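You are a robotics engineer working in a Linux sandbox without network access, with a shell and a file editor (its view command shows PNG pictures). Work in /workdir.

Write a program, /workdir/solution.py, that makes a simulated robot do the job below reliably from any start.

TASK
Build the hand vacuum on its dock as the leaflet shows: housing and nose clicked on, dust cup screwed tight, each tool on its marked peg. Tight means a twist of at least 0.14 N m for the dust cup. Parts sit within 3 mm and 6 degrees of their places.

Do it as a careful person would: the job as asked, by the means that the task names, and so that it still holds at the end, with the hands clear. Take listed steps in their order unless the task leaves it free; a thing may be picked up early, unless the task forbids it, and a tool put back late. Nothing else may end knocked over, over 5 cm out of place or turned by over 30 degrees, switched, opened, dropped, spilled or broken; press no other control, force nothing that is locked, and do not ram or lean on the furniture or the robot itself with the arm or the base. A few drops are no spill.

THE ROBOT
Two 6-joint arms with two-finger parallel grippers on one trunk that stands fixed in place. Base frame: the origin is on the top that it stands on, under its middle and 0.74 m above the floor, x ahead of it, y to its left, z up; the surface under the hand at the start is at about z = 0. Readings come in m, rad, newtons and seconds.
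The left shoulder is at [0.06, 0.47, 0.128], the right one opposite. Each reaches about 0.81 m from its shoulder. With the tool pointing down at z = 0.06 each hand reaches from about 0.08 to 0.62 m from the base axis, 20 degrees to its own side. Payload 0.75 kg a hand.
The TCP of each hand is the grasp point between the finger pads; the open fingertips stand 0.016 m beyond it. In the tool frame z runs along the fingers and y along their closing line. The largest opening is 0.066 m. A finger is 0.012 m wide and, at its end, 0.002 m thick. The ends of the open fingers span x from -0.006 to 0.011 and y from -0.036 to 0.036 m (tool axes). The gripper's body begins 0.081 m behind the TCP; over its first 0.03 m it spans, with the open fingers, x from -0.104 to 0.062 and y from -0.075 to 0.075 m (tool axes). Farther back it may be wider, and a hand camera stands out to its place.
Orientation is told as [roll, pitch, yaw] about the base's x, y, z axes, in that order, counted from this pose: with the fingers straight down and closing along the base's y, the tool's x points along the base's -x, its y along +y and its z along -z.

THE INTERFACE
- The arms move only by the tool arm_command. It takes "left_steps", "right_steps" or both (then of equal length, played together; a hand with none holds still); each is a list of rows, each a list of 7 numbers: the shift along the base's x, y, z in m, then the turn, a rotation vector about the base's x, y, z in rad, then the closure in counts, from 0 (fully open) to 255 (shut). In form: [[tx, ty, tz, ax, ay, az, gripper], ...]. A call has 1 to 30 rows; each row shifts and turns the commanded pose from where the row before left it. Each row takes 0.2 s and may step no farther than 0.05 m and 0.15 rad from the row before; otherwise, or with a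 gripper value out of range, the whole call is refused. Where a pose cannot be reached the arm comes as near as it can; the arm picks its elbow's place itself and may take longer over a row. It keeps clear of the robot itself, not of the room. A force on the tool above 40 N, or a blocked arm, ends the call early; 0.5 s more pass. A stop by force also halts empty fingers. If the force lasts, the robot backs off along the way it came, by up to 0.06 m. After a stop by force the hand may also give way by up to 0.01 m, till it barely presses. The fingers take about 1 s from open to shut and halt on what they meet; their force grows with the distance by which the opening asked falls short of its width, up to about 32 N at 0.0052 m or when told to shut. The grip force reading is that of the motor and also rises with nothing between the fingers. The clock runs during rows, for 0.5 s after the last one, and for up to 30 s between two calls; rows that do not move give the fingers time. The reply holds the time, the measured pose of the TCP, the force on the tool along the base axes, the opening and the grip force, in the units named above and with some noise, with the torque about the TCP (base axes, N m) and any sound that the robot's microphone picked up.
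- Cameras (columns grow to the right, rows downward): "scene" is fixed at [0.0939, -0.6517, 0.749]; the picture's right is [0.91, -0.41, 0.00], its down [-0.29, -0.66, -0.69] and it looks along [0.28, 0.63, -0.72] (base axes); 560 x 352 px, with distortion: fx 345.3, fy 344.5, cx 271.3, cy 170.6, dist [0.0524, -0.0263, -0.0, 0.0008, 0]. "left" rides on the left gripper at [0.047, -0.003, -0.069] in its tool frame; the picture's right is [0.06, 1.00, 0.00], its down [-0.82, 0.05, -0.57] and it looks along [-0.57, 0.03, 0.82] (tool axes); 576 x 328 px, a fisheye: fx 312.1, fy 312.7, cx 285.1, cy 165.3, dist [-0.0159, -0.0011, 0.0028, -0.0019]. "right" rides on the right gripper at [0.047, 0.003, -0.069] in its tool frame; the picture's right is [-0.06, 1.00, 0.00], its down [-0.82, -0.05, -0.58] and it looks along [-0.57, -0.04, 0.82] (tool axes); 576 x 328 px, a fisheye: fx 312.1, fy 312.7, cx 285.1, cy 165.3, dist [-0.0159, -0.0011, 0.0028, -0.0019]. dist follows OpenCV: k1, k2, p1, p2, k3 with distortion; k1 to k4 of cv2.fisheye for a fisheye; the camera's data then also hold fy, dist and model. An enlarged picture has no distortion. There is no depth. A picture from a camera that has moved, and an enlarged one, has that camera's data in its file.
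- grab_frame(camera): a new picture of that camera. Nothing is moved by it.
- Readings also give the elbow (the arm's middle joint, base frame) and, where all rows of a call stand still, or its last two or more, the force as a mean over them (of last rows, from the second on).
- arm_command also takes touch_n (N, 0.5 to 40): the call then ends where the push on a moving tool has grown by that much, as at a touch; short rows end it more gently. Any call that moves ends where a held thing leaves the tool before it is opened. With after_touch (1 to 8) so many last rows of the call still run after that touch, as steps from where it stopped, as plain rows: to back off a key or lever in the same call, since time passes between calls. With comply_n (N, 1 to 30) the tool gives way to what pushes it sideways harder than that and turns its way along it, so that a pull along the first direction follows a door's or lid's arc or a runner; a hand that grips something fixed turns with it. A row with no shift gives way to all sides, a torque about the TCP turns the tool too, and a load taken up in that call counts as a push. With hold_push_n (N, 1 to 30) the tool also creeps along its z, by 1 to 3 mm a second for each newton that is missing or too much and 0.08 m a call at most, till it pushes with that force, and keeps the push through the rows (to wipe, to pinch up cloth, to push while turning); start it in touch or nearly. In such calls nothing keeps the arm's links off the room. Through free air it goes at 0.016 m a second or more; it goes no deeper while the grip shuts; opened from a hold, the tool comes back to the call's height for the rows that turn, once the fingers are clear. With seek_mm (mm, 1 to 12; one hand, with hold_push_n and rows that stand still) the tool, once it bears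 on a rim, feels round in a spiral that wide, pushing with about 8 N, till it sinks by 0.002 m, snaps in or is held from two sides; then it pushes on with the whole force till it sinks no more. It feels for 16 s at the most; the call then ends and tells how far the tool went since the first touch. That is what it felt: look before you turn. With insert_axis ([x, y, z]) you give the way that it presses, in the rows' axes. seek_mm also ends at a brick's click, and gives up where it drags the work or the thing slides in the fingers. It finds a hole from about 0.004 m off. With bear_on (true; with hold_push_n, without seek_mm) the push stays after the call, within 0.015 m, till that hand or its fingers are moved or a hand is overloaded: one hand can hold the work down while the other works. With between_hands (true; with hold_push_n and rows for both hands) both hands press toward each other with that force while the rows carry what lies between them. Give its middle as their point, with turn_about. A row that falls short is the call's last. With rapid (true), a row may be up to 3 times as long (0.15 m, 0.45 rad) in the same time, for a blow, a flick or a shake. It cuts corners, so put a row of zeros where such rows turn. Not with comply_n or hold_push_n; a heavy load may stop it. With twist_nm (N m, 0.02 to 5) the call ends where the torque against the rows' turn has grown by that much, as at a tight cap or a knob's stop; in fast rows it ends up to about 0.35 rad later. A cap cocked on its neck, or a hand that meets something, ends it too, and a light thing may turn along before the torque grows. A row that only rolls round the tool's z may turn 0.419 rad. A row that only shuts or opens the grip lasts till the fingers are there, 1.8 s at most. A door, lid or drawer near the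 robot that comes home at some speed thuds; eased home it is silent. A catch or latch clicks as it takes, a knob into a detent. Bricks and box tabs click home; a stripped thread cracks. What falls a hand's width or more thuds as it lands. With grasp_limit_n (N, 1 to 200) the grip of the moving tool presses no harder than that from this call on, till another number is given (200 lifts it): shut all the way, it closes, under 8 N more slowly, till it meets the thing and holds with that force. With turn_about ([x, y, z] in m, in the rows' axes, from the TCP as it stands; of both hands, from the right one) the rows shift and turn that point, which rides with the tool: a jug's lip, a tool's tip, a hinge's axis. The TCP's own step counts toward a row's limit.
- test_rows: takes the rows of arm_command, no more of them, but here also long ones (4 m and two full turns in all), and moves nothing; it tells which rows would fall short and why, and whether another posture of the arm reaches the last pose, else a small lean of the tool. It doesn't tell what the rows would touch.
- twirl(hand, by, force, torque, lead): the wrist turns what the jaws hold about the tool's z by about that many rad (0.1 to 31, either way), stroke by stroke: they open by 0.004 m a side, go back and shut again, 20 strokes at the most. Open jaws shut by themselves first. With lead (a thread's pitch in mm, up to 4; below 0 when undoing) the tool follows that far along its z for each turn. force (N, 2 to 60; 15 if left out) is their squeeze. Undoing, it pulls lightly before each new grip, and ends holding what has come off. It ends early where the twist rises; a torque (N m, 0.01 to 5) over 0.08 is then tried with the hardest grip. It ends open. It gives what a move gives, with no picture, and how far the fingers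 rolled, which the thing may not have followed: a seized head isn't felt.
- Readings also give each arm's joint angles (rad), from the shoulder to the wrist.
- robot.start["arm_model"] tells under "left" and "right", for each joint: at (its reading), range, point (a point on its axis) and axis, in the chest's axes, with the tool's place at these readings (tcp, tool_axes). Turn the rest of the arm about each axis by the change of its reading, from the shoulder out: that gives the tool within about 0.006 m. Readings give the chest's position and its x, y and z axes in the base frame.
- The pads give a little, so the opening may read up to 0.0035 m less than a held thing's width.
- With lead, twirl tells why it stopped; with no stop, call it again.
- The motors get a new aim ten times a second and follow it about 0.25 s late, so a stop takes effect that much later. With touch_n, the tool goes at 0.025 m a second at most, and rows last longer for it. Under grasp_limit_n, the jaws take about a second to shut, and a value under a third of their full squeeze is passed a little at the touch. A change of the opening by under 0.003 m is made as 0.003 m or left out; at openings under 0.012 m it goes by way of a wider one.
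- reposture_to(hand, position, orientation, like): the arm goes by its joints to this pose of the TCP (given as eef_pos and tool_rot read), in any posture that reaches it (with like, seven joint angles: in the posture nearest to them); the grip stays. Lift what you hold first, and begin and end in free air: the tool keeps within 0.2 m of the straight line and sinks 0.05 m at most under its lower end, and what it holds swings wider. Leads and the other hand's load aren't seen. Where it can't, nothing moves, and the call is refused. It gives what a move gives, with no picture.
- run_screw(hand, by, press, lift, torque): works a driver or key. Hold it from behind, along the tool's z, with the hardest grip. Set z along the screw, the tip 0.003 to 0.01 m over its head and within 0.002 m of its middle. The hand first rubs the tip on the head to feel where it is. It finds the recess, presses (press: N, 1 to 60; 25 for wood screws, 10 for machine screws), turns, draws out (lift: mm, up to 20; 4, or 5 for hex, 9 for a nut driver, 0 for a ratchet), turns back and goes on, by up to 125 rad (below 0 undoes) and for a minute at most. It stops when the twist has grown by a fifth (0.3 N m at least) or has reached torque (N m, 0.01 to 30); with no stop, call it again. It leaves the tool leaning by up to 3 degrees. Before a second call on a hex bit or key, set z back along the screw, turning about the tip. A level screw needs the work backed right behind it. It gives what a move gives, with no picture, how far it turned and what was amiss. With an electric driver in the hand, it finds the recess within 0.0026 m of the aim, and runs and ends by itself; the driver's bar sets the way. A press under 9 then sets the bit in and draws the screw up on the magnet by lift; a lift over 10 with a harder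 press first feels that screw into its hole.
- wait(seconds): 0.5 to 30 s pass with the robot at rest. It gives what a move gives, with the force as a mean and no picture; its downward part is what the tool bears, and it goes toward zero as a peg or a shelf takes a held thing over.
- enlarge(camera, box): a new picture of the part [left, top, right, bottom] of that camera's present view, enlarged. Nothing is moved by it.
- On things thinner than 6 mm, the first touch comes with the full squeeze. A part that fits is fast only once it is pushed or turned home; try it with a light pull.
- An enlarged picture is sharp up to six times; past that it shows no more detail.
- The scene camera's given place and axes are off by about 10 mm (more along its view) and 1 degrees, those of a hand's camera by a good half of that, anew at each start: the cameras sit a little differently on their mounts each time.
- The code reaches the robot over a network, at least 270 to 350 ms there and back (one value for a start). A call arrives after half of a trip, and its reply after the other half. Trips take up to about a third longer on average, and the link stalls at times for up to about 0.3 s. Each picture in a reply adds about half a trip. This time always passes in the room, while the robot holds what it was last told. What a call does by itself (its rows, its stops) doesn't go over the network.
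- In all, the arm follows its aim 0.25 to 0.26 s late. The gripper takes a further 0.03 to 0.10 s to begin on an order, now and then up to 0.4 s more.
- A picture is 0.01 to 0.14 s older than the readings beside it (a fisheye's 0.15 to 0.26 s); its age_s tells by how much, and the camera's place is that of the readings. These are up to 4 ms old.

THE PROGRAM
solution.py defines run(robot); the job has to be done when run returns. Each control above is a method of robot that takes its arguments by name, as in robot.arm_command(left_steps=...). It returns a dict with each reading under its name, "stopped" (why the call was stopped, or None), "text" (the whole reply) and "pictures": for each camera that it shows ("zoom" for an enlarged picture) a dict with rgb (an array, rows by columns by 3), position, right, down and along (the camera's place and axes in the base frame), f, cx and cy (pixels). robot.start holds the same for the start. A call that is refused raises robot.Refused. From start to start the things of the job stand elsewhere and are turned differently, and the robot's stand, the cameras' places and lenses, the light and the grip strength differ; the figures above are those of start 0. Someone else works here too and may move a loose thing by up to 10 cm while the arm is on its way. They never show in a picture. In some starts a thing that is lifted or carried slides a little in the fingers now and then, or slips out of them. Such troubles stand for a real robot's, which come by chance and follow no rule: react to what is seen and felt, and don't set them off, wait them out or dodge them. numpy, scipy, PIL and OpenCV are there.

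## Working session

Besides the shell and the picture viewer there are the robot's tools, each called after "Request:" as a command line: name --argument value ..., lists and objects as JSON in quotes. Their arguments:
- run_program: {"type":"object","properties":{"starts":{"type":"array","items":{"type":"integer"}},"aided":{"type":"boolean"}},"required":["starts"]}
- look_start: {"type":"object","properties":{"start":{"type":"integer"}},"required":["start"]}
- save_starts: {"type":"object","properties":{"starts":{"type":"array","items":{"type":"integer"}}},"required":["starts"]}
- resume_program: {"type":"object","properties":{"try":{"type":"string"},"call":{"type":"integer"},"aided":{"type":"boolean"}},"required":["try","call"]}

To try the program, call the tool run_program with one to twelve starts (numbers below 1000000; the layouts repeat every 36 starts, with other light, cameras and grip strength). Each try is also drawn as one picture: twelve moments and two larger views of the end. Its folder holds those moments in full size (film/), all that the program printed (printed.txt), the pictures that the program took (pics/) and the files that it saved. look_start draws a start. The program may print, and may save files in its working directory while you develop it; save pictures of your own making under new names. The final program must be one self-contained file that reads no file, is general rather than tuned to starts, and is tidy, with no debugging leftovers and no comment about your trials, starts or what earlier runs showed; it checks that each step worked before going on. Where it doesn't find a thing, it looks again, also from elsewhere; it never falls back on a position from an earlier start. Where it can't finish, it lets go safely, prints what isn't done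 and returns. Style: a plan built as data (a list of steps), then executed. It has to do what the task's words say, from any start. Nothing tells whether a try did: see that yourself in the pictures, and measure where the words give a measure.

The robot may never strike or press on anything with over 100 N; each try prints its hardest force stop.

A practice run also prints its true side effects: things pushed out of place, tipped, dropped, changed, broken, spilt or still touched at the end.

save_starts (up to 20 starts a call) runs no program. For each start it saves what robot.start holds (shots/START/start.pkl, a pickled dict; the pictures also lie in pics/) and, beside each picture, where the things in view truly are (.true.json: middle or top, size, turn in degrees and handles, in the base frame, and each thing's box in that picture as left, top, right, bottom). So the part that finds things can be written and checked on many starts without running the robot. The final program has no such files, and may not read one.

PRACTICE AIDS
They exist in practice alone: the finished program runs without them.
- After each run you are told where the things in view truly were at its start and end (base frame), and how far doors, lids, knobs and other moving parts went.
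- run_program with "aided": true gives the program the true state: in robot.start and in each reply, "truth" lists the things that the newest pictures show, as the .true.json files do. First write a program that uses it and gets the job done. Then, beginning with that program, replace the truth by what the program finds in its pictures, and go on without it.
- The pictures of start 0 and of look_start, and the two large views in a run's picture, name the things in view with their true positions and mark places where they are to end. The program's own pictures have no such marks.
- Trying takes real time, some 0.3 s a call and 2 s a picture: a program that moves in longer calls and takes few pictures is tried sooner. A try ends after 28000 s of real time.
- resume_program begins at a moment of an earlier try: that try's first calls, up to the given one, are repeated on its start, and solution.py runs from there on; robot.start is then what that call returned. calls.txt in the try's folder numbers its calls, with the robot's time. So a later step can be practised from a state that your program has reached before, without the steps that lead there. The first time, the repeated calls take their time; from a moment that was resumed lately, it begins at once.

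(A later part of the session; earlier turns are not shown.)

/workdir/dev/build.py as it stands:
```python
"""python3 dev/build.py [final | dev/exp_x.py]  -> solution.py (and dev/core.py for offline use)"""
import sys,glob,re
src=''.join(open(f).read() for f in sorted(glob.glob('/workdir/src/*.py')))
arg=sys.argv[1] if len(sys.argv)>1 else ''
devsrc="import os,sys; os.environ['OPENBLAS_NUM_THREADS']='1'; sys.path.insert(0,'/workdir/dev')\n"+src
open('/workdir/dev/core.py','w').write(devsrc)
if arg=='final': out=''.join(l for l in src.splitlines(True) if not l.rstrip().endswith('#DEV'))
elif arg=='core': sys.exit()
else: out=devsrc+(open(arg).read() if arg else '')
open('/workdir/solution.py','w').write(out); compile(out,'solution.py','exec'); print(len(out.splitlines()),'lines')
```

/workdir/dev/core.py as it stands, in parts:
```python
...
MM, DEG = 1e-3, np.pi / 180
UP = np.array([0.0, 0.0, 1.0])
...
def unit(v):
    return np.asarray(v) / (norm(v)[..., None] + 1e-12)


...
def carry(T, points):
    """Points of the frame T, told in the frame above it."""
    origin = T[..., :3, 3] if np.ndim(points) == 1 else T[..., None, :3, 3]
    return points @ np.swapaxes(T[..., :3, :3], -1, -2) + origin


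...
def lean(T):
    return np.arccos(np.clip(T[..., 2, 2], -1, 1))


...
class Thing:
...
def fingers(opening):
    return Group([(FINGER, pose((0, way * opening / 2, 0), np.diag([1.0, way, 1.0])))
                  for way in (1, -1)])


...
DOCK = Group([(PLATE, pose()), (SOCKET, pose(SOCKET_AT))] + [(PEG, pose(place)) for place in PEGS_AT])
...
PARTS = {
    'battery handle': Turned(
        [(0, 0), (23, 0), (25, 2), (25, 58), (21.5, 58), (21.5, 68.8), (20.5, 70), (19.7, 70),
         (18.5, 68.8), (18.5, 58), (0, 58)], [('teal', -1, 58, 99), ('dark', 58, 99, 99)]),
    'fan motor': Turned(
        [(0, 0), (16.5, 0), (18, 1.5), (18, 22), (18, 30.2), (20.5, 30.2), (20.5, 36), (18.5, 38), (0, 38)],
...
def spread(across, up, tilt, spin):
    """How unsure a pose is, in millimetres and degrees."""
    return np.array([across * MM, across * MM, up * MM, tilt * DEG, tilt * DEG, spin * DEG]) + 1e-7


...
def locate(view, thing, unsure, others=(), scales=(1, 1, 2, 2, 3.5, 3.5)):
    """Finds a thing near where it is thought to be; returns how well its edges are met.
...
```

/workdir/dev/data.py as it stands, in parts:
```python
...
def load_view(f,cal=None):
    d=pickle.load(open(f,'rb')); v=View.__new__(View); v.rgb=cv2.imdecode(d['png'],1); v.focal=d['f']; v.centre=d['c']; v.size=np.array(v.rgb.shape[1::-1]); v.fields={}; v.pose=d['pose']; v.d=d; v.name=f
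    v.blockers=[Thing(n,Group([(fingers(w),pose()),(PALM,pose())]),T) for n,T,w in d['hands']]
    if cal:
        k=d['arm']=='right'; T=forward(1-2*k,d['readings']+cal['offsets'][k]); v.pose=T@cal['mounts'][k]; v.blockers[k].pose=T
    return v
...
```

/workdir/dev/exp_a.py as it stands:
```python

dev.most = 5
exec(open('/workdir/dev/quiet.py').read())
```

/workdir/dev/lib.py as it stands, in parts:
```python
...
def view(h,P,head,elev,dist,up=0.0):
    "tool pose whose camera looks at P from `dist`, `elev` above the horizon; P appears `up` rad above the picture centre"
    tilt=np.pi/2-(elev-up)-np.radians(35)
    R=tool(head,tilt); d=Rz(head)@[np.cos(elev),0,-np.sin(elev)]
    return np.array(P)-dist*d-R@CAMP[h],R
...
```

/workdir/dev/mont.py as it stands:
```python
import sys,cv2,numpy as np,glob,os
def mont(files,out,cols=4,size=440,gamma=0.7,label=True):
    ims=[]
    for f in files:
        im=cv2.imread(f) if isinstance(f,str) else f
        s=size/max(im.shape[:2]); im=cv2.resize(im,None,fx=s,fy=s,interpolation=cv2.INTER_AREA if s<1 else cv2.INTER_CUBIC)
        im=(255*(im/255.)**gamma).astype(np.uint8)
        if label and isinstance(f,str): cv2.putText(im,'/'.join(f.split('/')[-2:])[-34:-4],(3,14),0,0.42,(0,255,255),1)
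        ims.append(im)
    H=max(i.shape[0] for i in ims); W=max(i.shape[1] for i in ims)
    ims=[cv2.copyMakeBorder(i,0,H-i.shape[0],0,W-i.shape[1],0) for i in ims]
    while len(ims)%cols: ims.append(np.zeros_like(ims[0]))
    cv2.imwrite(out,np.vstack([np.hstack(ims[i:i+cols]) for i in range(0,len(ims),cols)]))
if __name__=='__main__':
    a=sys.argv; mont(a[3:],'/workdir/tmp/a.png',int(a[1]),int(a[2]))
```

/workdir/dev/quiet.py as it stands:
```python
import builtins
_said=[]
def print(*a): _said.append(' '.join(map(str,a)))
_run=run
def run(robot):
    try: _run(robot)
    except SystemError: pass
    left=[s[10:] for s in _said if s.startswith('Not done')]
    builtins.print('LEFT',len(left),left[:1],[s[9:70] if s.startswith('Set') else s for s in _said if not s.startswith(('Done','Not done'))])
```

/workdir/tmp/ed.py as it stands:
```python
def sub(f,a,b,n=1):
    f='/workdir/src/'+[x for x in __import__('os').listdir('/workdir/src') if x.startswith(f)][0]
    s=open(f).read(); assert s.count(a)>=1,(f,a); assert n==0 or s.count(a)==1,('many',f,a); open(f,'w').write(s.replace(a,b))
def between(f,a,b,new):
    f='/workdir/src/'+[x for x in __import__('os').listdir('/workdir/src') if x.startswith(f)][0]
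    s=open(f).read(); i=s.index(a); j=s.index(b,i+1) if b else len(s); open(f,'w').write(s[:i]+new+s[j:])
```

Request:
run_program --starts '[110,113,114,115,120,133,134,135,136,137,140,143]'

```text
start 110: the program crashed; ended at 10 s after 6 calls; force stops 0; side effects: none; picture: runs/021_start110/film.png
truly, at the start (base frame, m): charging dock middle [0.427, -0.187, 0.029], turned -91.0 degrees; battery handle middle [0.24, 0.32, 0.047], turned -163.0 degrees; fan motor middle [0.197, 0.106, 0.032], turned -100.0 degrees; foam filter middle [0.458, 0.155, 0.023], turned 60.0 degrees; pleated filter middle [0.33, 0.343, 0.03], turned 136.0 degrees; mesh shroud middle [0.21, -0.143, 0.038], turned 112.0 degrees; slot nozzle middle [0.445, 0.079, 0.055], turned 81.0 degrees; dusting brush middle [0.295, -0.289, 0.038], turned 54.0 degrees; wide nozzle middle [0.538, -0.358, 0.012], turned 0.0 degrees; motor housing middle [0.337, 0.254, 0.037], turned -156.0 degrees; dust cup middle [0.19, -0.312, 0.037], turned -144.0 degrees; nose cone middle [0.285, -0.39, 0.03], turned 163.0 degrees; hand vacuum board middle [0.335, -0.03, 0.006], turned -90.0 degrees; hand vacuum leaflet middle [0.609, -0.049, 0.133], turned -89.0 degrees
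truly, at the end (base frame, m): charging dock middle [0.427, -0.187, 0.029], turned -91.0 degrees; battery handle middle [0.24, 0.32, 0.047], turned -163.0 degrees; fan motor middle [0.197, 0.106, 0.032], turned -100.0 degrees; foam filter middle [0.458, 0.155, 0.023], turned 60.0 degrees; pleated filter middle [0.33, 0.343, 0.03], turned 136.0 degrees; mesh shroud middle [0.21, -0.143, 0.038], turned 112.0 degrees; slot nozzle middle [0.445, 0.079, 0.055], turned 81.0 degrees; dusting brush middle [0.295, -0.289, 0.038], turned 54.0 degrees; wide nozzle middle [0.538, -0.358, 0.012], turned 0.0 degrees; motor housing middle [0.337, 0.254, 0.037], turned -156.0 degrees; dust cup middle [0.19, -0.312, 0.037], turned -144.0 degrees; nose cone middle [0.285, -0.39, 0.03], turned 163.0 degrees
Traceback (most recent call last):
  File "<string>", line 6, in run
  File "solution.py", line 2326, in run
    job.carry_out()
    ~~~~~~~~~~~~~^^
  File "solution.py", line 2090, in carry_out
    getattr(self, step.action)(step)
    ~~~~~~~~~~~~~~~~~~~~~~~~~~^^^^^^
  File "solution.py", line 2194, in survey
    sure = self.eyes.survey()
  File "solution.py", line 1735, in survey
    calibration = Calibration(cell)
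  File "solution.py", line 1201, in __init__
    self.by_fingers = [mount_from_fingers(cell, arm) for arm in cell.arms]
                       ~~~~~~~~~~~~~~~~~~^^^^^^^^^^^
  File "solution.py", line 1186, in mount_from_fingers
    scores = [locate(view, thing, spread(6, 6, 0.8, 0.8), scales=[1]) for thing in tries]
              ~~~~~~^^^^^^^^^^^^^^^^^^^^^^^^^^^^^^^^^^^^^^^^^^^^^^^^^
  File "solution.py", line 770, in locate
    over = unit(view.eye - carry(prior, thing.shape.height * UP))[2]
                                        ^^^^^^^^^^^^^^^^^^
AttributeError: 'Group' object has no attribute 'height'

start 113: the program crashed; ended at 9 s after 6 calls; force stops 0; side effects: none; picture: runs/021_start113/film.png
truly, at the start (base frame, m): charging dock middle [0.377, -0.008, 0.029], turned -89.0 degrees; battery handle middle [0.116, 0.322, 0.025], turned 89.0 degrees; fan motor middle [0.243, 0.361, 0.032], turned -126.0 degrees; foam filter middle [0.435, 0.21, 0.023], turned -61.0 degrees; pleated filter middle [0.316, 0.399, 0.03], turned -80.0 degrees; mesh shroud middle [0.124, -0.086, 0.021], turned 89.0 degrees; slot nozzle middle [0.464, -0.068, 0.055], turned -29.0 degrees; dusting brush middle [0.34, -0.179, 0.038], turned -142.0 degrees; wide nozzle middle [0.466, -0.271, 0.041], turned -69.0 degrees; motor housing middle [0.416, 0.455, 0.037], turned 153.0 degrees; dust cup middle [0.245, -0.274, 0.037], turned -115.0 degrees; nose cone middle [0.396, -0.283, 0.03], turned -175.0 degrees; hand vacuum board middle [0.335, 0.07, 0.006], turned -90.0 degrees; hand vacuum leaflet middle [0.61, 0.087, 0.133], turned -89.0 degrees
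truly, at the end (base frame, m): charging dock middle [0.377, -0.008, 0.029], turned -89.0 degrees; battery handle middle [0.116, 0.322, 0.025], turned 89.0 degrees; fan motor middle [0.243, 0.361, 0.032], turned -126.0 degrees; foam filter middle [0.435, 0.21, 0.023], turned -61.0 degrees; pleated filter middle [0.316, 0.399, 0.03], turned -80.0 degrees; mesh shroud middle [0.124, -0.086, 0.021], turned 89.0 degrees; slot nozzle middle [0.464, -0.068, 0.055], turned -29.0 degrees; dusting brush middle [0.34, -0.179, 0.038], turned -142.0 degrees; wide nozzle middle [0.466, -0.271, 0.041], turned -69.0 degrees; motor housing middle [0.416, 0.455, 0.037], turned 153.0 degrees; dust cup middle [0.245, -0.274, 0.037], turned -115.0 degrees; nose cone middle [0.396, -0.283, 0.03], turned -175.0 degrees
Traceback (most recent call last):
  File "<string>", line 6, in run
  File "solution.py", line 2326, in run
    job.carry_out()
    ~~~~~~~~~~~~~^^
  File "solution.py", line 2090, in carry_out
    getattr(self, step.action)(step)
    ~~~~~~~~~~~~~~~~~~~~~~~~~~^^^^^^
  File "solution.py", line 2194, in survey
    sure = self.eyes.survey()
  File "solution.py", line 1735, in survey
    calibration = Calibration(cell)
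  File "solution.py", line 1201, in __init__
    self.by_fingers = [mount_from_fingers(cell, arm) for arm in cell.arms]
                       ~~~~~~~~~~~~~~~~~~^^^^^^^^^^^
  File "solution.py", line 1186, in mount_from_fingers
    scores = [locate(view, thing, spread(6, 6, 0.8, 0.8), scales=[1]) for thing in tries]
              ~~~~~~^^^^^^^^^^^^^^^^^^^^^^^^^^^^^^^^^^^^^^^^^^^^^^^^^
  File "solution.py", line 770, in locate
    over = unit(view.eye - carry(prior, thing.shape.height * UP))[2]
                                        ^^^^^^^^^^^^^^^^^^
AttributeError: 'Group' object has no attribute 'height'

start 114: the program crashed; ended at 9 s after 6 calls; force stops 0; side effects: none; picture: runs/021_start114/film.png
truly, at the start (base frame, m): charging dock middle [0.315, 0.02, 0.029], turned -90.0 degrees; battery handle middle [0.149, 0.273, 0.04], turned -36.0 degrees; fan motor middle [0.223, 0.166, 0.032], turned 70.0 degrees; foam filter middle [0.444, 0.025, 0.023], turned 136.0 degrees; pleated filter middle [0.307, 0.278, 0.03], turned -92.0 degrees; mesh shroud middle [0.218, -0.087, 0.038], turned -34.0 degrees; slot nozzle middle [0.453, -0.155, 0.055], turned -82.0 degrees; dusting brush middle [0.47, -0.341, 0.038], turned -128.0 degrees; wide nozzle middle [0.388, -0.298, 0.041], turned 28.0 degrees; motor housing middle [0.41, 0.388, 0.037], turned 162.0 degrees; dust cup middle [0.152, -0.187, 0.032], turned 96.0 degrees; nose cone middle [0.29, -0.274, 0.03], turned 68.0 degrees; hand vacuum board middle [0.335, 0.02, 0.006], turned -90.0 degrees; hand vacuum leaflet middle [0.614, 0.059, 0.133], turned -90.0 degrees
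truly, at the end (base frame, m): charging dock middle [0.315, 0.02, 0.029], turned -90.0 degrees; battery handle middle [0.149, 0.273, 0.04], turned -36.0 degrees; fan motor middle [0.223, 0.166, 0.032], turned 70.0 degrees; foam filter middle [0.444, 0.025, 0.023], turned 136.0 degrees; pleated filter middle [0.307, 0.278, 0.03], turned -92.0 degrees; mesh shroud middle [0.218, -0.087, 0.038], turned -34.0 degrees; slot nozzle middle [0.453, -0.155, 0.055], turned -82.0 degrees; dusting brush middle [0.47, -0.341, 0.038], turned -128.0 degrees; wide nozzle middle [0.388, -0.298, 0.041], turned 28.0 degrees; motor housing middle [0.41, 0.388, 0.037], turned 162.0 degrees; dust cup middle [0.152, -0.187, 0.032], turned 96.0 degrees; nose cone middle [0.29, -0.274, 0.03], turned 68.0 degrees
Traceback (most recent call last):
  File "<string>", line 6, in run
  File "solution.py", line 2326, in run
    job.carry_out()
    ~~~~~~~~~~~~~^^
  File "solution.py", line 2090, in carry_out
    getattr(self, step.action)(step)
    ~~~~~~~~~~~~~~~~~~~~~~~~~~^^^^^^
  File "solution.py", line 2194, in survey
    sure = self.eyes.survey()
  File "solution.py", line 1735, in survey
    calibration = Calibration(cell)
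  File "solution.py", line 1201, in __init__
    self.by_fingers = [mount_from_fingers(cell, arm) for arm in cell.arms]
                       ~~~~~~~~~~~~~~~~~~^^^^^^^^^^^
  File "solution.py", line 1186, in mount_from_fingers
    scores = [locate(view, thing, spread(6, 6, 0.8, 0.8), scales=[1]) for thing in tries]
              ~~~~~~^^^^^^^^^^^^^^^^^^^^^^^^^^^^^^^^^^^^^^^^^^^^^^^^^
  File "solution.py", line 770, in locate
    over = unit(view.eye - carry(prior, thing.shape.height * UP))[2]
                                        ^^^^^^^^^^^^^^^^^^
AttributeError: 'Group' object has no attribute 'height'

start 115: the program crashed; ended at 9 s after 6 calls; force stops 0; side effects: none; picture: runs/021_start115/film.png
truly, at the start (base frame, m): charging dock middle [0.327, -0.042, 0.029], turned 77.0 degrees; battery handle middle [0.178, 0.077, 0.047], turned 103.0 degrees; fan motor middle [0.141, 0.179, 0.02], turned 51.0 degrees; foam filter middle [0.414, 0.123, 0.023], turned 64.0 degrees; pleated filter middle [0.428, 0.343, 0.03], turned -144.0 degrees; mesh shroud middle [0.198, -0.185, 0.038], turned 50.0 degrees; slot nozzle middle [0.337, -0.199, 0.055], turned 173.0 degrees; dusting brush middle [0.402, -0.456, 0.017], turned -178.0 degrees; wide nozzle middle [0.529, -0.305, 0.012], turned 169.0 degrees; motor housing middle [0.332, 0.227, 0.037], turned 169.0 degrees; dust cup middle [0.232, -0.36, 0.037], turned 119.0 degrees; nose cone middle [0.321, -0.323, 0.03], turned 170.0 degrees; hand vacuum board middle [0.335, -0.03, 0.006], turned -90.0 degrees; hand vacuum leaflet middle [0.605, -0.03, 0.133], turned -90.0 degrees
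truly, at the end (base frame, m): charging dock middle [0.327, -0.042, 0.029], turned 77.0 degrees; battery handle middle [0.178, 0.077, 0.047], turned 103.0 degrees; fan motor middle [0.141, 0.179, 0.02], turned 51.0 degrees; foam filter middle [0.414, 0.123, 0.023], turned 64.0 degrees; pleated filter middle [0.428, 0.343, 0.03], turned -144.0 degrees; mesh shroud middle [0.198, -0.185, 0.038], turned 50.0 degrees; slot nozzle middle [0.337, -0.199, 0.055], turned 173.0 degrees; dusting brush middle [0.402, -0.456, 0.017], turned -178.0 degrees; wide nozzle middle [0.529, -0.305, 0.012], turned 169.0 degrees; motor housing middle [0.332, 0.227, 0.037], turned 169.0 degrees; dust cup middle [0.232, -0.36, 0.037], turned 119.0 degrees; nose cone middle [0.321, -0.323, 0.03], turned 170.0 degrees
Traceback (most recent call last):
  File "<string>", line 6, in run
  File "solution.py", line 2326, in run
    job.carry_out()
    ~~~~~~~~~~~~~^^
  File "solution.py", line 2090, in carry_out
    getattr(self, step.action)(step)
    ~~~~~~~~~~~~~~~~~~~~~~~~~~^^^^^^
  File "solution.py", line 2194, in survey
    sure = self.eyes.survey()
  File "solution.py", line 1735, in survey
    calibration = Calibration(cell)
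  File "solution.py", line 1201, in __init__
    self.by_fingers = [mount_from_fingers(cell, arm) for arm in cell.arms]
                       ~~~~~~~~~~~~~~~~~~^^^^^^^^^^^
  File "solution.py", line 1186, in mount_from_fingers
    scores = [locate(view, thing, spread(6, 6, 0.8, 0.8), scales=[1]) for thing in tries]
              ~~~~~~^^^^^^^^^^^^^^^^^^^^^^^^^^^^^^^^^^^^^^^^^^^^^^^^^
  File "solution.py", line 770, in locate
    over = unit(view.eye - carry(prior, thing.shape.height * UP))[2]
                                        ^^^^^^^^^^^^^^^^^^
AttributeError: 'Group' object has no attribute 'height'

start 120: the program crashed; ended at 10 s after 6 calls; force stops 0; side effects: none; picture: runs/021_start120/film.png
truly, at the start (base frame, m): charging dock middle [0.315, -0.03, 0.029], turned -90.0 degrees; battery handle middle [0.116, 0.163, 0.025], turned -84.0 degrees; fan motor middle [0.242, 0.17, 0.032], turned -22.0 degrees; foam filter middle [0.454, -0.008, 0.023], turned 163.0 degrees; pleated filter middle [0.477, 0.252, 0.03], turned -175.0 degrees; mesh shroud middle [0.21, -0.087, 0.038], turned 164.0 degrees; slot nozzle middle [0.46, 0.108, 0.055], turned 166.0 degrees; dusting brush middle [0.571, -0.282, 0.017], turned 64.0 degrees; wide nozzle middle [0.315, -0.276, 0.041], turned 136.0 degrees; motor housing middle [0.33, 0.249, 0.037], turned 109.0 degrees; dust cup middle [0.259, -0.383, 0.037], turned 176.0 degrees; nose cone middle [0.423, -0.26, 0.03], turned 71.0 degrees; hand vacuum board middle [0.335, -0.03, 0.006], turned -90.0 degrees; hand vacuum leaflet middle [0.613, -0.021, 0.133], turned -89.0 degrees
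truly, at the end (base frame, m): charging dock middle [0.315, -0.03, 0.029], turned -90.0 degrees; battery handle middle [0.116, 0.163, 0.025], turned -84.0 degrees; fan motor middle [0.242, 0.17, 0.032], turned -22.0 degrees; foam filter middle [0.454, -0.008, 0.023], turned 163.0 degrees; pleated filter middle [0.477, 0.252, 0.03], turned -175.0 degrees; mesh shroud middle [0.21, -0.087, 0.038], turned 164.0 degrees; slot nozzle middle [0.46, 0.108, 0.055], turned 166.0 degrees; dusting brush middle [0.571, -0.282, 0.017], turned 64.0 degrees; wide nozzle middle [0.315, -0.276, 0.041], turned 136.0 degrees; motor housing middle [0.33, 0.249, 0.037], turned 109.0 degrees; dust cup middle [0.259, -0.383, 0.037], turned 176.0 degrees; nose cone middle [0.423, -0.26, 0.03], turned 71.0 degrees
Traceback (most recent call last):
  File "<string>", line 6, in run
  File "solution.py", line 2326, in run
    job.carry_out()
    ~~~~~~~~~~~~~^^
  File "solution.py", line 2090, in carry_out
    getattr(self, step.action)(step)
    ~~~~~~~~~~~~~~~~~~~~~~~~~~^^^^^^
  File "solution.py", line 2194, in survey
    sure = self.eyes.survey()
  File "solution.py", line 1735, in survey
    calibration = Calibration(cell)
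  File "solution.py", line 1201, in __init__
    self.by_fingers = [mount_from_fingers(cell, arm) for arm in cell.arms]
                       ~~~~~~~~~~~~~~~~~~^^^^^^^^^^^
  File "solution.py", line 1186, in mount_from_fingers
    scores = [locate(view, thing, spread(6, 6, 0.8, 0.8), scales=[1]) for thing in tries]
              ~~~~~~^^^^^^^^^^^^^^^^^^^^^^^^^^^^^^^^^^^^^^^^^^^^^^^^^
  File "solution.py", line 770, in locate
    over = unit(view.eye - carry(prior, thing.shape.height * UP))[2]
                                        ^^^^^^^^^^^^^^^^^^
AttributeError: 'Group' object has no attribute 'height'

start 133: the program crashed; ended at 9 s after 6 calls; force stops 0; side effects: none; picture: runs/021_start133/film.png
truly, at the start (base frame, m): charging dock middle [0.316, 0.01, 0.029], turned 7.0 degrees; battery handle middle [0.204, 0.155, 0.047], turned -17.0 degrees; fan motor middle [0.251, 0.258, 0.032], turned -136.0 degrees; foam filter middle [0.439, 0.167, 0.023], turned -65.0 degrees; pleated filter middle [0.431, 0.286, 0.03], turned 5.0 degrees; mesh shroud middle [0.136, -0.163, 0.021], turned 83.0 degrees; slot nozzle middle [0.442, -0.165, 0.055], turned 162.0 degrees; dusting brush middle [0.433, -0.516, 0.026], turned 6.0 degrees; wide nozzle middle [0.343, -0.299, 0.041], turned 139.0 degrees; motor housing middle [0.358, 0.306, 0.037], turned 90.0 degrees; dust cup middle [0.164, -0.27, 0.034], turned -151.0 degrees; nose cone middle [0.298, -0.405, 0.03], turned -36.0 degrees; hand vacuum board middle [0.335, -0.03, 0.006], turned -90.0 degrees; hand vacuum leaflet middle [0.608, -0.058, 0.133], turned -91.0 degrees
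truly, at the end (base frame, m): charging dock middle [0.316, 0.01, 0.029], turned 7.0 degrees; battery handle middle [0.204, 0.155, 0.047], turned -17.0 degrees; fan motor middle [0.251, 0.258, 0.032], turned -136.0 degrees; foam filter middle [0.439, 0.167, 0.023], turned -65.0 degrees; pleated filter middle [0.431, 0.286, 0.03], turned 5.0 degrees; mesh shroud middle [0.136, -0.163, 0.021], turned 83.0 degrees; slot nozzle middle [0.442, -0.165, 0.055], turned 162.0 degrees; dusting brush middle [0.433, -0.516, 0.026], turned 6.0 degrees; wide nozzle middle [0.343, -0.299, 0.041], turned 139.0 degrees; motor housing middle [0.358, 0.306, 0.037], turned 90.0 degrees; dust cup middle [0.164, -0.27, 0.034], turned -151.0 degrees; nose cone middle [0.298, -0.405, 0.03], turned -36.0 degrees
Traceback (most recent call last):
  File "<string>", line 6, in run
  File "solution.py", line 2326, in run
    job.carry_out()
    ~~~~~~~~~~~~~^^
  File "solution.py", line 2090, in carry_out
    getattr(self, step.action)(step)
    ~~~~~~~~~~~~~~~~~~~~~~~~~~^^^^^^
  File "solution.py", line 2194, in survey
    sure = self.eyes.survey()
  File "solution.py", line 1735, in survey
    calibration = Calibration(cell)
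  File "solution.py", line 1201, in __init__
    self.by_fingers = [mount_from_fingers(cell, arm) for arm in cell.arms]
                       ~~~~~~~~~~~~~~~~~~^^^^^^^^^^^
  File "solution.py", line 1186, in mount_from_fingers
    scores = [locate(view, thing, spread(6, 6, 0.8, 0.8), scales=[1]) for thing in tries]
              ~~~~~~^^^^^^^^^^^^^^^^^^^^^^^^^^^^^^^^^^^^^^^^^^^^^^^^^
  File "solution.py", line 770, in locate
    over = unit(view.eye - carry(prior, thing.shape.height * UP))[2]
                                        ^^^^^^^^^^^^^^^^^^
AttributeError: 'Group' object has no attribute 'height'

start 134: the program crashed; ended at 10 s after 6 calls; force stops 0; side effects: none; picture: runs/021_start134/film.png
truly, at the start (base frame, m): charging dock middle [0.315, -0.03, 0.029], turned -90.0 degrees; battery handle middle [0.218, 0.31, 0.047], turned -140.0 degrees; fan motor middle [0.152, 0.21, 0.024], turned 102.0 degrees; foam filter middle [0.405, -0.111, 0.023], turned -37.0 degrees; pleated filter middle [0.376, 0.4, 0.015], turned 2.0 degrees; mesh shroud middle [0.233, -0.196, 0.038], turned -8.0 degrees; slot nozzle middle [0.444, -0.194, 0.055], turned -170.0 degrees; dusting brush middle [0.405, -0.297, 0.038], turned 158.0 degrees; wide nozzle middle [0.422, -0.411, 0.041], turned 174.0 degrees; motor housing middle [0.468, 0.217, 0.037], turned 50.0 degrees; dust cup middle [0.177, -0.314, 0.037], turned 147.0 degrees; nose cone middle [0.325, -0.254, 0.03], turned -90.0 degrees; hand vacuum board middle [0.335, -0.03, 0.006], turned -90.0 degrees; hand vacuum leaflet middle [0.605, -0.03, 0.133], turned -90.0 degrees
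truly, at the end (base frame, m): charging dock middle [0.315, -0.03, 0.029], turned -90.0 degrees; battery handle middle [0.218, 0.31, 0.047], turned -140.0 degrees; fan motor middle [0.152, 0.21, 0.024], turned 102.0 degrees; foam filter middle [0.405, -0.111, 0.023], turned -37.0 degrees; pleated filter middle [0.376, 0.4, 0.015], turned 2.0 degrees; mesh shroud middle [0.233, -0.196, 0.038], turned -8.0 degrees; slot nozzle middle [0.444, -0.194, 0.055], turned -170.0 degrees; dusting brush middle [0.405, -0.297, 0.038], turned 158.0 degrees; wide nozzle middle [0.422, -0.411, 0.041], turned 174.0 degrees; motor housing middle [0.468, 0.217, 0.037], turned 50.0 degrees; dust cup middle [0.177, -0.314, 0.037], turned 147.0 degrees; nose cone middle [0.325, -0.254, 0.03], turned -90.0 degrees
Traceback (most recent call last):
  File "<string>", line 6, in run
  File "solution.py", line 2326, in run
    job.carry_out()
    ~~~~~~~~~~~~~^^
  File "solution.py", line 2090, in carry_out
    getattr(self, step.action)(step)
    ~~~~~~~~~~~~~~~~~~~~~~~~~~^^^^^^
  File "solution.py", line 2194, in survey
    sure = self.eyes.survey()
  File "solution.py", line 1735, in survey
    calibration = Calibration(cell)
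  File "solution.py", line 1201, in __init__
    self.by_fingers = [mount_from_fingers(cell, arm) for arm in cell.arms]
                       ~~~~~~~~~~~~~~~~~~^^^^^^^^^^^
  File "solution.py", line 1186, in mount_from_fingers
    scores = [locate(view, thing, spread(6, 6, 0.8, 0.8), scales=[1]) for thing in tries]
              ~~~~~~^^^^^^^^^^^^^^^^^^^^^^^^^^^^^^^^^^^^^^^^^^^^^^^^^
  File "solution.py", line 770, in locate
    over = unit(view.eye - carry(prior, thing.shape.height * UP))[2]
                                        ^^^^^^^^^^^^^^^^^^
AttributeError: 'Group' object has no attribute 'height'

start 135: the program crashed; ended at 10 s after 6 calls; force stops 0; side effects: none; picture: runs/021_start135/film.png
truly, at the start (base frame, m): charging dock middle [0.329, 0.019, 0.029], turned -176.0 degrees; battery handle middle [0.276, 0.26, 0.047], turned -52.0 degrees; fan motor middle [0.255, 0.387, 0.032], turned 165.0 degrees; foam filter middle [0.375, 0.227, 0.023], turned 96.0 degrees; pleated filter middle [0.285, 0.19, 0.03], turned -175.0 degrees; mesh shroud middle [0.262, -0.287, 0.038], turned -78.0 degrees; slot nozzle middle [0.434, -0.081, 0.055], turned -128.0 degrees; dusting brush middle [0.321, -0.19, 0.038], turned 36.0 degrees; wide nozzle middle [0.432, -0.383, 0.012], turned 108.0 degrees; motor housing middle [0.337, 0.452, 0.037], turned -147.0 degrees; dust cup middle [0.212, -0.173, 0.037], turned -178.0 degrees; nose cone middle [0.404, -0.164, 0.03], turned -129.0 degrees; hand vacuum board middle [0.335, 0.07, 0.006], turned -90.0 degrees; hand vacuum leaflet middle [0.614, 0.08, 0.133], turned -90.0 degrees
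truly, at the end (base frame, m): charging dock middle [0.329, 0.019, 0.029], turned -176.0 degrees; battery handle middle [0.276, 0.26, 0.047], turned -52.0 degrees; fan motor middle [0.255, 0.387, 0.032], turned 165.0 degrees; foam filter middle [0.375, 0.227, 0.023], turned 96.0 degrees; pleated filter middle [0.285, 0.19, 0.03], turned -175.0 degrees; mesh shroud middle [0.262, -0.287, 0.038], turned -78.0 degrees; slot nozzle middle [0.434, -0.081, 0.055], turned -128.0 degrees; dusting brush middle [0.321, -0.19, 0.038], turned 36.0 degrees; wide nozzle middle [0.432, -0.383, 0.012], turned 108.0 degrees; motor housing middle [0.337, 0.452, 0.037], turned -147.0 degrees; dust cup middle [0.212, -0.173, 0.037], turned -178.0 degrees; nose cone middle [0.404, -0.164, 0.03], turned -129.0 degrees
Traceback (most recent call last):
  File "<string>", line 6, in run
  File "solution.py", line 2326, in run
    job.carry_out()
    ~~~~~~~~~~~~~^^
  File "solution.py", line 2090, in carry_out
    getattr(self, step.action)(step)
    ~~~~~~~~~~~~~~~~~~~~~~~~~~^^^^^^
  File "solution.py", line 2194, in survey
    sure = self.eyes.survey()
  File "solution.py", line 1735, in survey
    calibration = Calibration(cell)
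  File "solution.py", line 1201, in __init__
    self.by_fingers = [mount_from_fingers(cell, arm) for arm in cell.arms]
                       ~~~~~~~~~~~~~~~~~~^^^^^^^^^^^
  File "solution.py", line 1186, in mount_from_fingers
    scores = [locate(view, thing, spread(6, 6, 0.8, 0.8), scales=[1]) for thing in tries]
              ~~~~~~^^^^^^^^^^^^^^^^^^^^^^^^^^^^^^^^^^^^^^^^^^^^^^^^^
  File "solution.py", line 770, in locate
    over = unit(view.eye - carry(prior, thing.shape.height * UP))[2]
                                        ^^^^^^^^^^^^^^^^^^
AttributeError: 'Group' object has no attribute 'height'

start 136: the program crashed; ended at 9 s after 6 calls; force stops 0; side effects: none; picture: runs/021_start136/film.png
truly, at the start (base frame, m): charging dock middle [0.304, -0.03, 0.029], turned -89.0 degrees; battery handle middle [0.184, 0.149, 0.047], turned 153.0 degrees; fan motor middle [0.189, 0.266, 0.032], turned -70.0 degrees; foam filter middle [0.453, 0.09, 0.023], turned 121.0 degrees; pleated filter middle [0.314, 0.313, 0.03], turned -138.0 degrees; mesh shroud middle [0.112, -0.199, 0.021], turned 88.0 degrees; slot nozzle middle [0.419, -0.096, 0.055], turned 90.0 degrees; dusting brush middle [0.342, -0.3, 0.038], turned -170.0 degrees; wide nozzle middle [0.481, -0.448, 0.012], turned -90.0 degrees; motor housing middle [0.344, 0.208, 0.037], turned -88.0 degrees; dust cup middle [0.19, -0.374, 0.037], turned -32.0 degrees; nose cone middle [0.327, -0.403, 0.03], turned 166.0 degrees; hand vacuum board middle [0.324, -0.03, 0.006], turned -89.0 degrees; hand vacuum leaflet middle [0.608, -0.023, 0.133], turned -91.0 degrees
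truly, at the end (base frame, m): charging dock middle [0.304, -0.03, 0.029], turned -89.0 degrees; battery handle middle [0.184, 0.149, 0.047], turned 153.0 degrees; fan motor middle [0.189, 0.266, 0.032], turned -70.0 degrees; foam filter middle [0.453, 0.09, 0.023], turned 121.0 degrees; pleated filter middle [0.314, 0.313, 0.03], turned -138.0 degrees; mesh shroud middle [0.112, -0.199, 0.021], turned 88.0 degrees; slot nozzle middle [0.419, -0.096, 0.055], turned 90.0 degrees; dusting brush middle [0.342, -0.3, 0.038], turned -170.0 degrees; wide nozzle middle [0.481, -0.448, 0.012], turned -90.0 degrees; motor housing middle [0.344, 0.208, 0.037], turned -88.0 degrees; dust cup middle [0.19, -0.374, 0.037], turned -32.0 degrees; nose cone middle [0.327, -0.403, 0.03], turned 166.0 degrees
Traceback (most recent call last):
  File "<string>", line 6, in run
  File "solution.py", line 2326, in run
    job.carry_out()
    ~~~~~~~~~~~~~^^
  File "solution.py", line 2090, in carry_out
    getattr(self, step.action)(step)
    ~~~~~~~~~~~~~~~~~~~~~~~~~~^^^^^^
  File "solution.py", line 2194, in survey
    sure = self.eyes.survey()
  File "solution.py", line 1735, in survey
    calibration = Calibration(cell)
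  File "solution.py", line 1201, in __init__
    self.by_fingers = [mount_from_fingers(cell, arm) for arm in cell.arms]
                       ~~~~~~~~~~~~~~~~~~^^^^^^^^^^^
  File "solution.py", line 1186, in mount_from_fingers
    scores = [locate(view, thing, spread(6, 6, 0.8, 0.8), scales=[1]) for thing in tries]
              ~~~~~~^^^^^^^^^^^^^^^^^^^^^^^^^^^^^^^^^^^^^^^^^^^^^^^^^
  File "solution.py", line 770, in locate
    over = unit(view.eye - carry(prior, thing.shape.height * UP))[2]
                                        ^^^^^^^^^^^^^^^^^^
AttributeError: 'Group' object has no attribute 'height'

start 137: the program crashed; ended at 9 s after 6 calls; force stops 0; side effects: none; picture: runs/021_start137/film.png
truly, at the start (base frame, m): charging dock middle [0.352, -0.038, 0.029], turned -72.0 degrees; battery handle middle [0.262, 0.343, 0.047], turned 165.0 degrees; fan motor middle [0.185, 0.276, 0.032], turned 17.0 degrees; foam filter middle [0.43, 0.151, 0.023], turned -150.0 degrees; pleated filter middle [0.539, 0.274, 0.015], turned 91.0 degrees; mesh shroud middle [0.215, -0.192, 0.038], turned -20.0 degrees; slot nozzle middle [0.376, -0.206, 0.055], turned 0.0 degrees; dusting brush middle [0.469, -0.408, 0.038], turned -32.0 degrees; wide nozzle middle [0.385, -0.338, 0.041], turned -16.0 degrees; motor housing middle [0.375, 0.333, 0.037], turned -75.0 degrees; dust cup middle [0.24, -0.359, 0.037], turned -13.0 degrees; nose cone middle [0.302, -0.435, 0.026], turned 0.0 degrees; hand vacuum board middle [0.335, -0.03, 0.006], turned -90.0 degrees; hand vacuum leaflet middle [0.605, -0.03, 0.133], turned -90.0 degrees
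truly, at the end (base frame, m): charging dock middle [0.352, -0.038, 0.029], turned -72.0 degrees; battery handle middle [0.262, 0.343, 0.047], turned 165.0 degrees; fan motor middle [0.185, 0.276, 0.032], turned 17.0 degrees; foam filter middle [0.43, 0.151, 0.023], turned -150.0 degrees; pleated filter middle [0.539, 0.274, 0.015], turned 91.0 degrees; mesh shroud middle [0.215, -0.192, 0.038], turned -20.0 degrees; slot nozzle middle [0.376, -0.206, 0.055], turned 0.0 degrees; dusting brush middle [0.469, -0.408, 0.038], turned -32.0 degrees; wide nozzle middle [0.385, -0.338, 0.041], turned -16.0 degrees; motor housing middle [0.375, 0.333, 0.037], turned -75.0 degrees; dust cup middle [0.24, -0.359, 0.037], turned -13.0 degrees; nose cone middle [0.302, -0.435, 0.026], turned 0.0 degrees
Traceback (most recent call last):
  File "<string>", line 6, in run
  File "solution.py", line 2326, in run
    job.carry_out()
    ~~~~~~~~~~~~~^^
  File "solution.py", line 2090, in carry_out
    getattr(self, step.action)(step)
    ~~~~~~~~~~~~~~~~~~~~~~~~~~^^^^^^
  File "solution.py", line 2194, in survey
    sure = self.eyes.survey()
  File "solution.py", line 1735, in survey
    calibration = Calibration(cell)
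  File "solution.py", line 1201, in __init__
    self.by_fingers = [mount_from_fingers(cell, arm) for arm in cell.arms]
                       ~~~~~~~~~~~~~~~~~~^^^^^^^^^^^
  File "solution.py", line 1186, in mount_from_fingers
    scores = [locate(view, thing, spread(6, 6, 0.8, 0.8), scales=[1]) for thing in tries]
              ~~~~~~^^^^^^^^^^^^^^^^^^^^^^^^^^^^^^^^^^^^^^^^^^^^^^^^^
  File "solution.py", line 770, in locate
    over = unit(view.eye - carry(prior, thing.shape.height * UP))[2]
                                        ^^^^^^^^^^^^^^^^^^
AttributeError: 'Group' object has no attribute 'height'

start 140: the program crashed; ended at 9 s after 6 calls; force stops 0; side effects: none; picture: runs/021_start140/film.png
truly, at the start (base frame, m): charging dock middle [0.315, -0.03, 0.029], turned -90.0 degrees; battery handle middle [0.281, 0.146, 0.047], turned -86.0 degrees; fan motor middle [0.243, 0.301, 0.032], turned 40.0 degrees; foam filter middle [0.4, 0.135, 0.023], turned 107.0 degrees; pleated filter middle [0.41, 0.312, 0.03], turned 128.0 degrees; mesh shroud middle [0.22, -0.009, 0.038], turned 168.0 degrees; slot nozzle middle [0.454, -0.211, 0.055], turned -2.0 degrees; dusting brush middle [0.451, -0.537, 0.026], turned -27.0 degrees; wide nozzle middle [0.3, -0.26, 0.041], turned -81.0 degrees; motor housing middle [0.416, 0.242, 0.037], turned 116.0 degrees; dust cup middle [0.221, -0.389, 0.037], turned 40.0 degrees; nose cone middle [0.324, -0.404, 0.03], turned -73.0 degrees; hand vacuum board middle [0.335, -0.03, 0.006], turned -90.0 degrees; hand vacuum leaflet middle [0.605, -0.03, 0.133], turned -90.0 degrees
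truly, at the end (base frame, m): charging dock middle [0.315, -0.03, 0.029], turned -90.0 degrees; battery handle middle [0.281, 0.146, 0.047], turned -86.0 degrees; fan motor middle [0.243, 0.301, 0.032], turned 40.0 degrees; foam filter middle [0.4, 0.135, 0.023], turned 107.0 degrees; pleated filter middle [0.41, 0.312, 0.03], turned 128.0 degrees; mesh shroud middle [0.22, -0.009, 0.038], turned 168.0 degrees; slot nozzle middle [0.454, -0.211, 0.055], turned -2.0 degrees; dusting brush middle [0.451, -0.537, 0.026], turned -27.0 degrees; wide nozzle middle [0.3, -0.26, 0.041], turned -81.0 degrees; motor housing middle [0.416, 0.242, 0.037], turned 116.0 degrees; dust cup middle [0.221, -0.389, 0.037], turned 40.0 degrees; nose cone middle [0.324, -0.404, 0.03], turned -73.0 degrees
Traceback (most recent call last):
  File "<string>", line 6, in run
  File "solution.py", line 2326, in run
    job.carry_out()
    ~~~~~~~~~~~~~^^
  File "solution.py", line 2090, in carry_out
    getattr(self, step.action)(step)
    ~~~~~~~~~~~~~~~~~~~~~~~~~~^^^^^^
  File "solution.py", line 2194, in survey
    sure = self.eyes.survey()
  File "solution.py", line 1735, in survey
    calibration = Calibration(cell)
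  File "solution.py", line 1201, in __init__
    self.by_fingers = [mount_from_fingers(cell, arm) for arm in cell.arms]
                       ~~~~~~~~~~~~~~~~~~^^^^^^^^^^^
  File "solution.py", line 1186, in mount_from_fingers
    scores = [locate(view, thing, spread(6, 6, 0.8, 0.8), scales=[1]) for thing in tries]
              ~~~~~~^^^^^^^^^^^^^^^^^^^^^^^^^^^^^^^^^^^^^^^^^^^^^^^^^
  File "solution.py", line 770, in locate
    over = unit(view.eye - carry(prior, thing.shape.height * UP))[2]
                                        ^^^^^^^^^^^^^^^^^^
AttributeError: 'Group' object has no attribute 'height'

start 143: the program crashed; ended at 10 s after 6 calls; force stops 0; side effects: none; picture: runs/021_start143/film.png
truly, at the start (base frame, m): charging dock middle [0.315, -0.03, 0.029], turned -90.0 degrees; battery handle middle [0.209, -0.079, 0.047], turned -170.0 degrees; fan motor middle [0.135, 0.087, 0.02], turned 90.0 degrees; foam filter middle [0.414, 0.056, 0.023], turned -81.0 degrees; pleated filter middle [0.466, 0.278, 0.03], turned -4.0 degrees; mesh shroud middle [0.259, -0.465, 0.021], turned 1.0 degrees; slot nozzle middle [0.472, -0.085, 0.055], turned -114.0 degrees; dusting brush middle [0.527, -0.395, 0.017], turned -98.0 degrees; wide nozzle middle [0.29, -0.313, 0.041], turned 33.0 degrees; motor housing middle [0.344, 0.204, 0.037], turned -169.0 degrees; dust cup middle [0.223, -0.331, 0.037], turned -165.0 degrees; nose cone middle [0.407, -0.418, 0.03], turned 67.0 degrees; hand vacuum board middle [0.335, -0.03, 0.006], turned -90.0 degrees; hand vacuum leaflet middle [0.605, -0.03, 0.133], turned -90.0 degrees
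truly, at the end (base frame, m): charging dock middle [0.315, -0.03, 0.029], turned -90.0 degrees; battery handle middle [0.209, -0.079, 0.047], turned -170.0 degrees; fan motor middle [0.135, 0.087, 0.02], turned 90.0 degrees; foam filter middle [0.414, 0.056, 0.023], turned -81.0 degrees; pleated filter middle [0.466, 0.278, 0.03], turned -4.0 degrees; mesh shroud middle [0.259, -0.465, 0.021], turned 1.0 degrees; slot nozzle middle [0.472, -0.085, 0.055], turned -114.0 degrees; dusting brush middle [0.527, -0.395, 0.017], turned -98.0 degrees; wide nozzle middle [0.29, -0.313, 0.041], turned 33.0 degrees; motor housing middle [0.344, 0.204, 0.037], turned -169.0 degrees; dust cup middle [0.223, -0.331, 0.037], turned -165.0 degrees; nose cone middle [0.407, -0.418, 0.03], turned 67.0 degrees
Traceback (most recent call last):
  File "<string>", line 6, in run
  File "solution.py", line 2326, in run
    job.carry_out()
    ~~~~~~~~~~~~~^^
  File "solution.py", line 2090, in carry_out
    getattr(self, step.action)(step)
    ~~~~~~~~~~~~~~~~~~~~~~~~~~^^^^^^
  File "solution.py", line 2194, in survey
    sure = self.eyes.survey()
  File "solution.py", line 1735, in survey
    calibration = Calibration(cell)
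  File "solution.py", line 1201, in __init__
    self.by_fingers = [mount_from_fingers(cell, arm) for arm in cell.arms]
                       ~~~~~~~~~~~~~~~~~~^^^^^^^^^^^
  File "solution.py", line 1186, in mount_from_fingers
    scores = [locate(view, thing, spread(6, 6, 0.8, 0.8), scales=[1]) for thing in tries]
              ~~~~~~^^^^^^^^^^^^^^^^^^^^^^^^^^^^^^^^^^^^^^^^^^^^^^^^^
  File "solution.py", line 770, in locate
    over = unit(view.eye - carry(prior, thing.shape.height * UP))[2]
                                        ^^^^^^^^^^^^^^^^^^
AttributeError: 'Group' object has no attribute 'height'
```

```bash
cd /workdir/tmp; cat > f5.py <<'EOF'
from ed import *
sub('c',"""    over = unit(view.eye - carry(prior, thing.shape.height * UP))[2]
    if thing.name == 'slot nozzle' and lean(prior) < 0.3 and over < 0.5:
""","""    if thing.name == 'slot nozzle' and lean(prior) < 0.3 and unit(view.eye - carry(prior, 85 * MM * UP))[2] < 0.5:
""")
EOF
python3 f5.py; cd ..; sed -i 's/    except SystemError: pass/    except SystemError: pass\n    except Exception as e: _said.append("CRASH %r"%e)/' dev/quiet.py; python3 dev/build.py dev/exp_a.py; python3 -m pyflakes dev/core.py 2>&1 | head; cd dev; sed -n 1,30p data.py | cut -c1-200
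```

```text
2333 lines
python3.13: No module named pyflakes
from core import *
import pickle,glob
from mont import mont
from hooks import overlay
dev.echo=True
def load_view(f,cal=None):
    d=pickle.load(open(f,'rb')); v=View.__new__(View); v.rgb=cv2.imdecode(d['png'],1); v.focal=d['f']; v.centre=d['c']; v.size=np.array(v.rgb.shape[1::-1]); v.fields={}; v.pose=d['pose']; v.d=d; v.nam
    v.blockers=[Thing(n,Group([(fingers(w),pose()),(PALM,pose())]),T) for n,T,w in d['hands']]
    if cal:
        k=d['arm']=='right'; T=forward(1-2*k,d['readings']+cal['offsets'][k]); v.pose=T@cal['mounts'][k]; v.blockers[k].pose=T
    return v
def load_run(r,kind='raw',calibrated=True):
    cal=pickle.load(open(r+'/cal.pkl','rb')); return [load_view(f,cal if calibrated else None) for f in sorted(glob.glob(r+f'/v*_{kind}*.pkl'))],cal
RUNS=sorted(glob.glob('/workdir/runs/010_*'),key=lambda s:int(s.split('start')[1]))
```

```bash
cd /workdir/dev; cat > smoke.py <<'EOF'
"""real vision on recorded pictures + undefined-name check"""
from data import *
import core,ast,builtins,symtable
src=open('/workdir/dev/core.py').read(); names=set(dir(core))|set(dir(builtins))
def walk(t):
    for s in t.get_symbols():
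        if s.is_global() and s.is_referenced() and s.get_name() not in names: print('UNDEFINED',s.get_name(),'in',t.get_name())
    for c in t.get_children(): walk(c)
walk(symtable.symtable(src,'core','exec'))
R='/workdir/runs/017_start73/'
for pat,shape in (('fingers',None),('dock',DOCK),('take_slot_nozzle',PARTS['slot nozzle']),('hand_slot_nozzle',PARTS['slot nozzle']),('hand_foam_filter',PARTS['foam filter'])):
    v=load_view(sorted(glob.glob(R+'v*_%s.pkl'%pat))[0]); n,P=list(v.d['things'].items())[0]
    if shape is None: shape=fingers(v.d['opening']); v.blockers=[]
    print(pat,round(locate(v,Thing(n,shape,P),spread(2,2,1,1)),2),end='; ')
print()
EOF
python3 smoke.py
```

```text
UNDEFINED z in top
UNDEFINED x0 in top
UNDEFINED x1 in top
UNDEFINED y0 in top
UNDEFINED y1 in top
UNDEFINED box in top
UNDEFINED place in top
UNDEFINED step in top
fingers 0.71; dock 0.54; take_slot_nozzle 0.61; hand_slot_nozzle 0.56; hand_foam_filter 0.31; 
```

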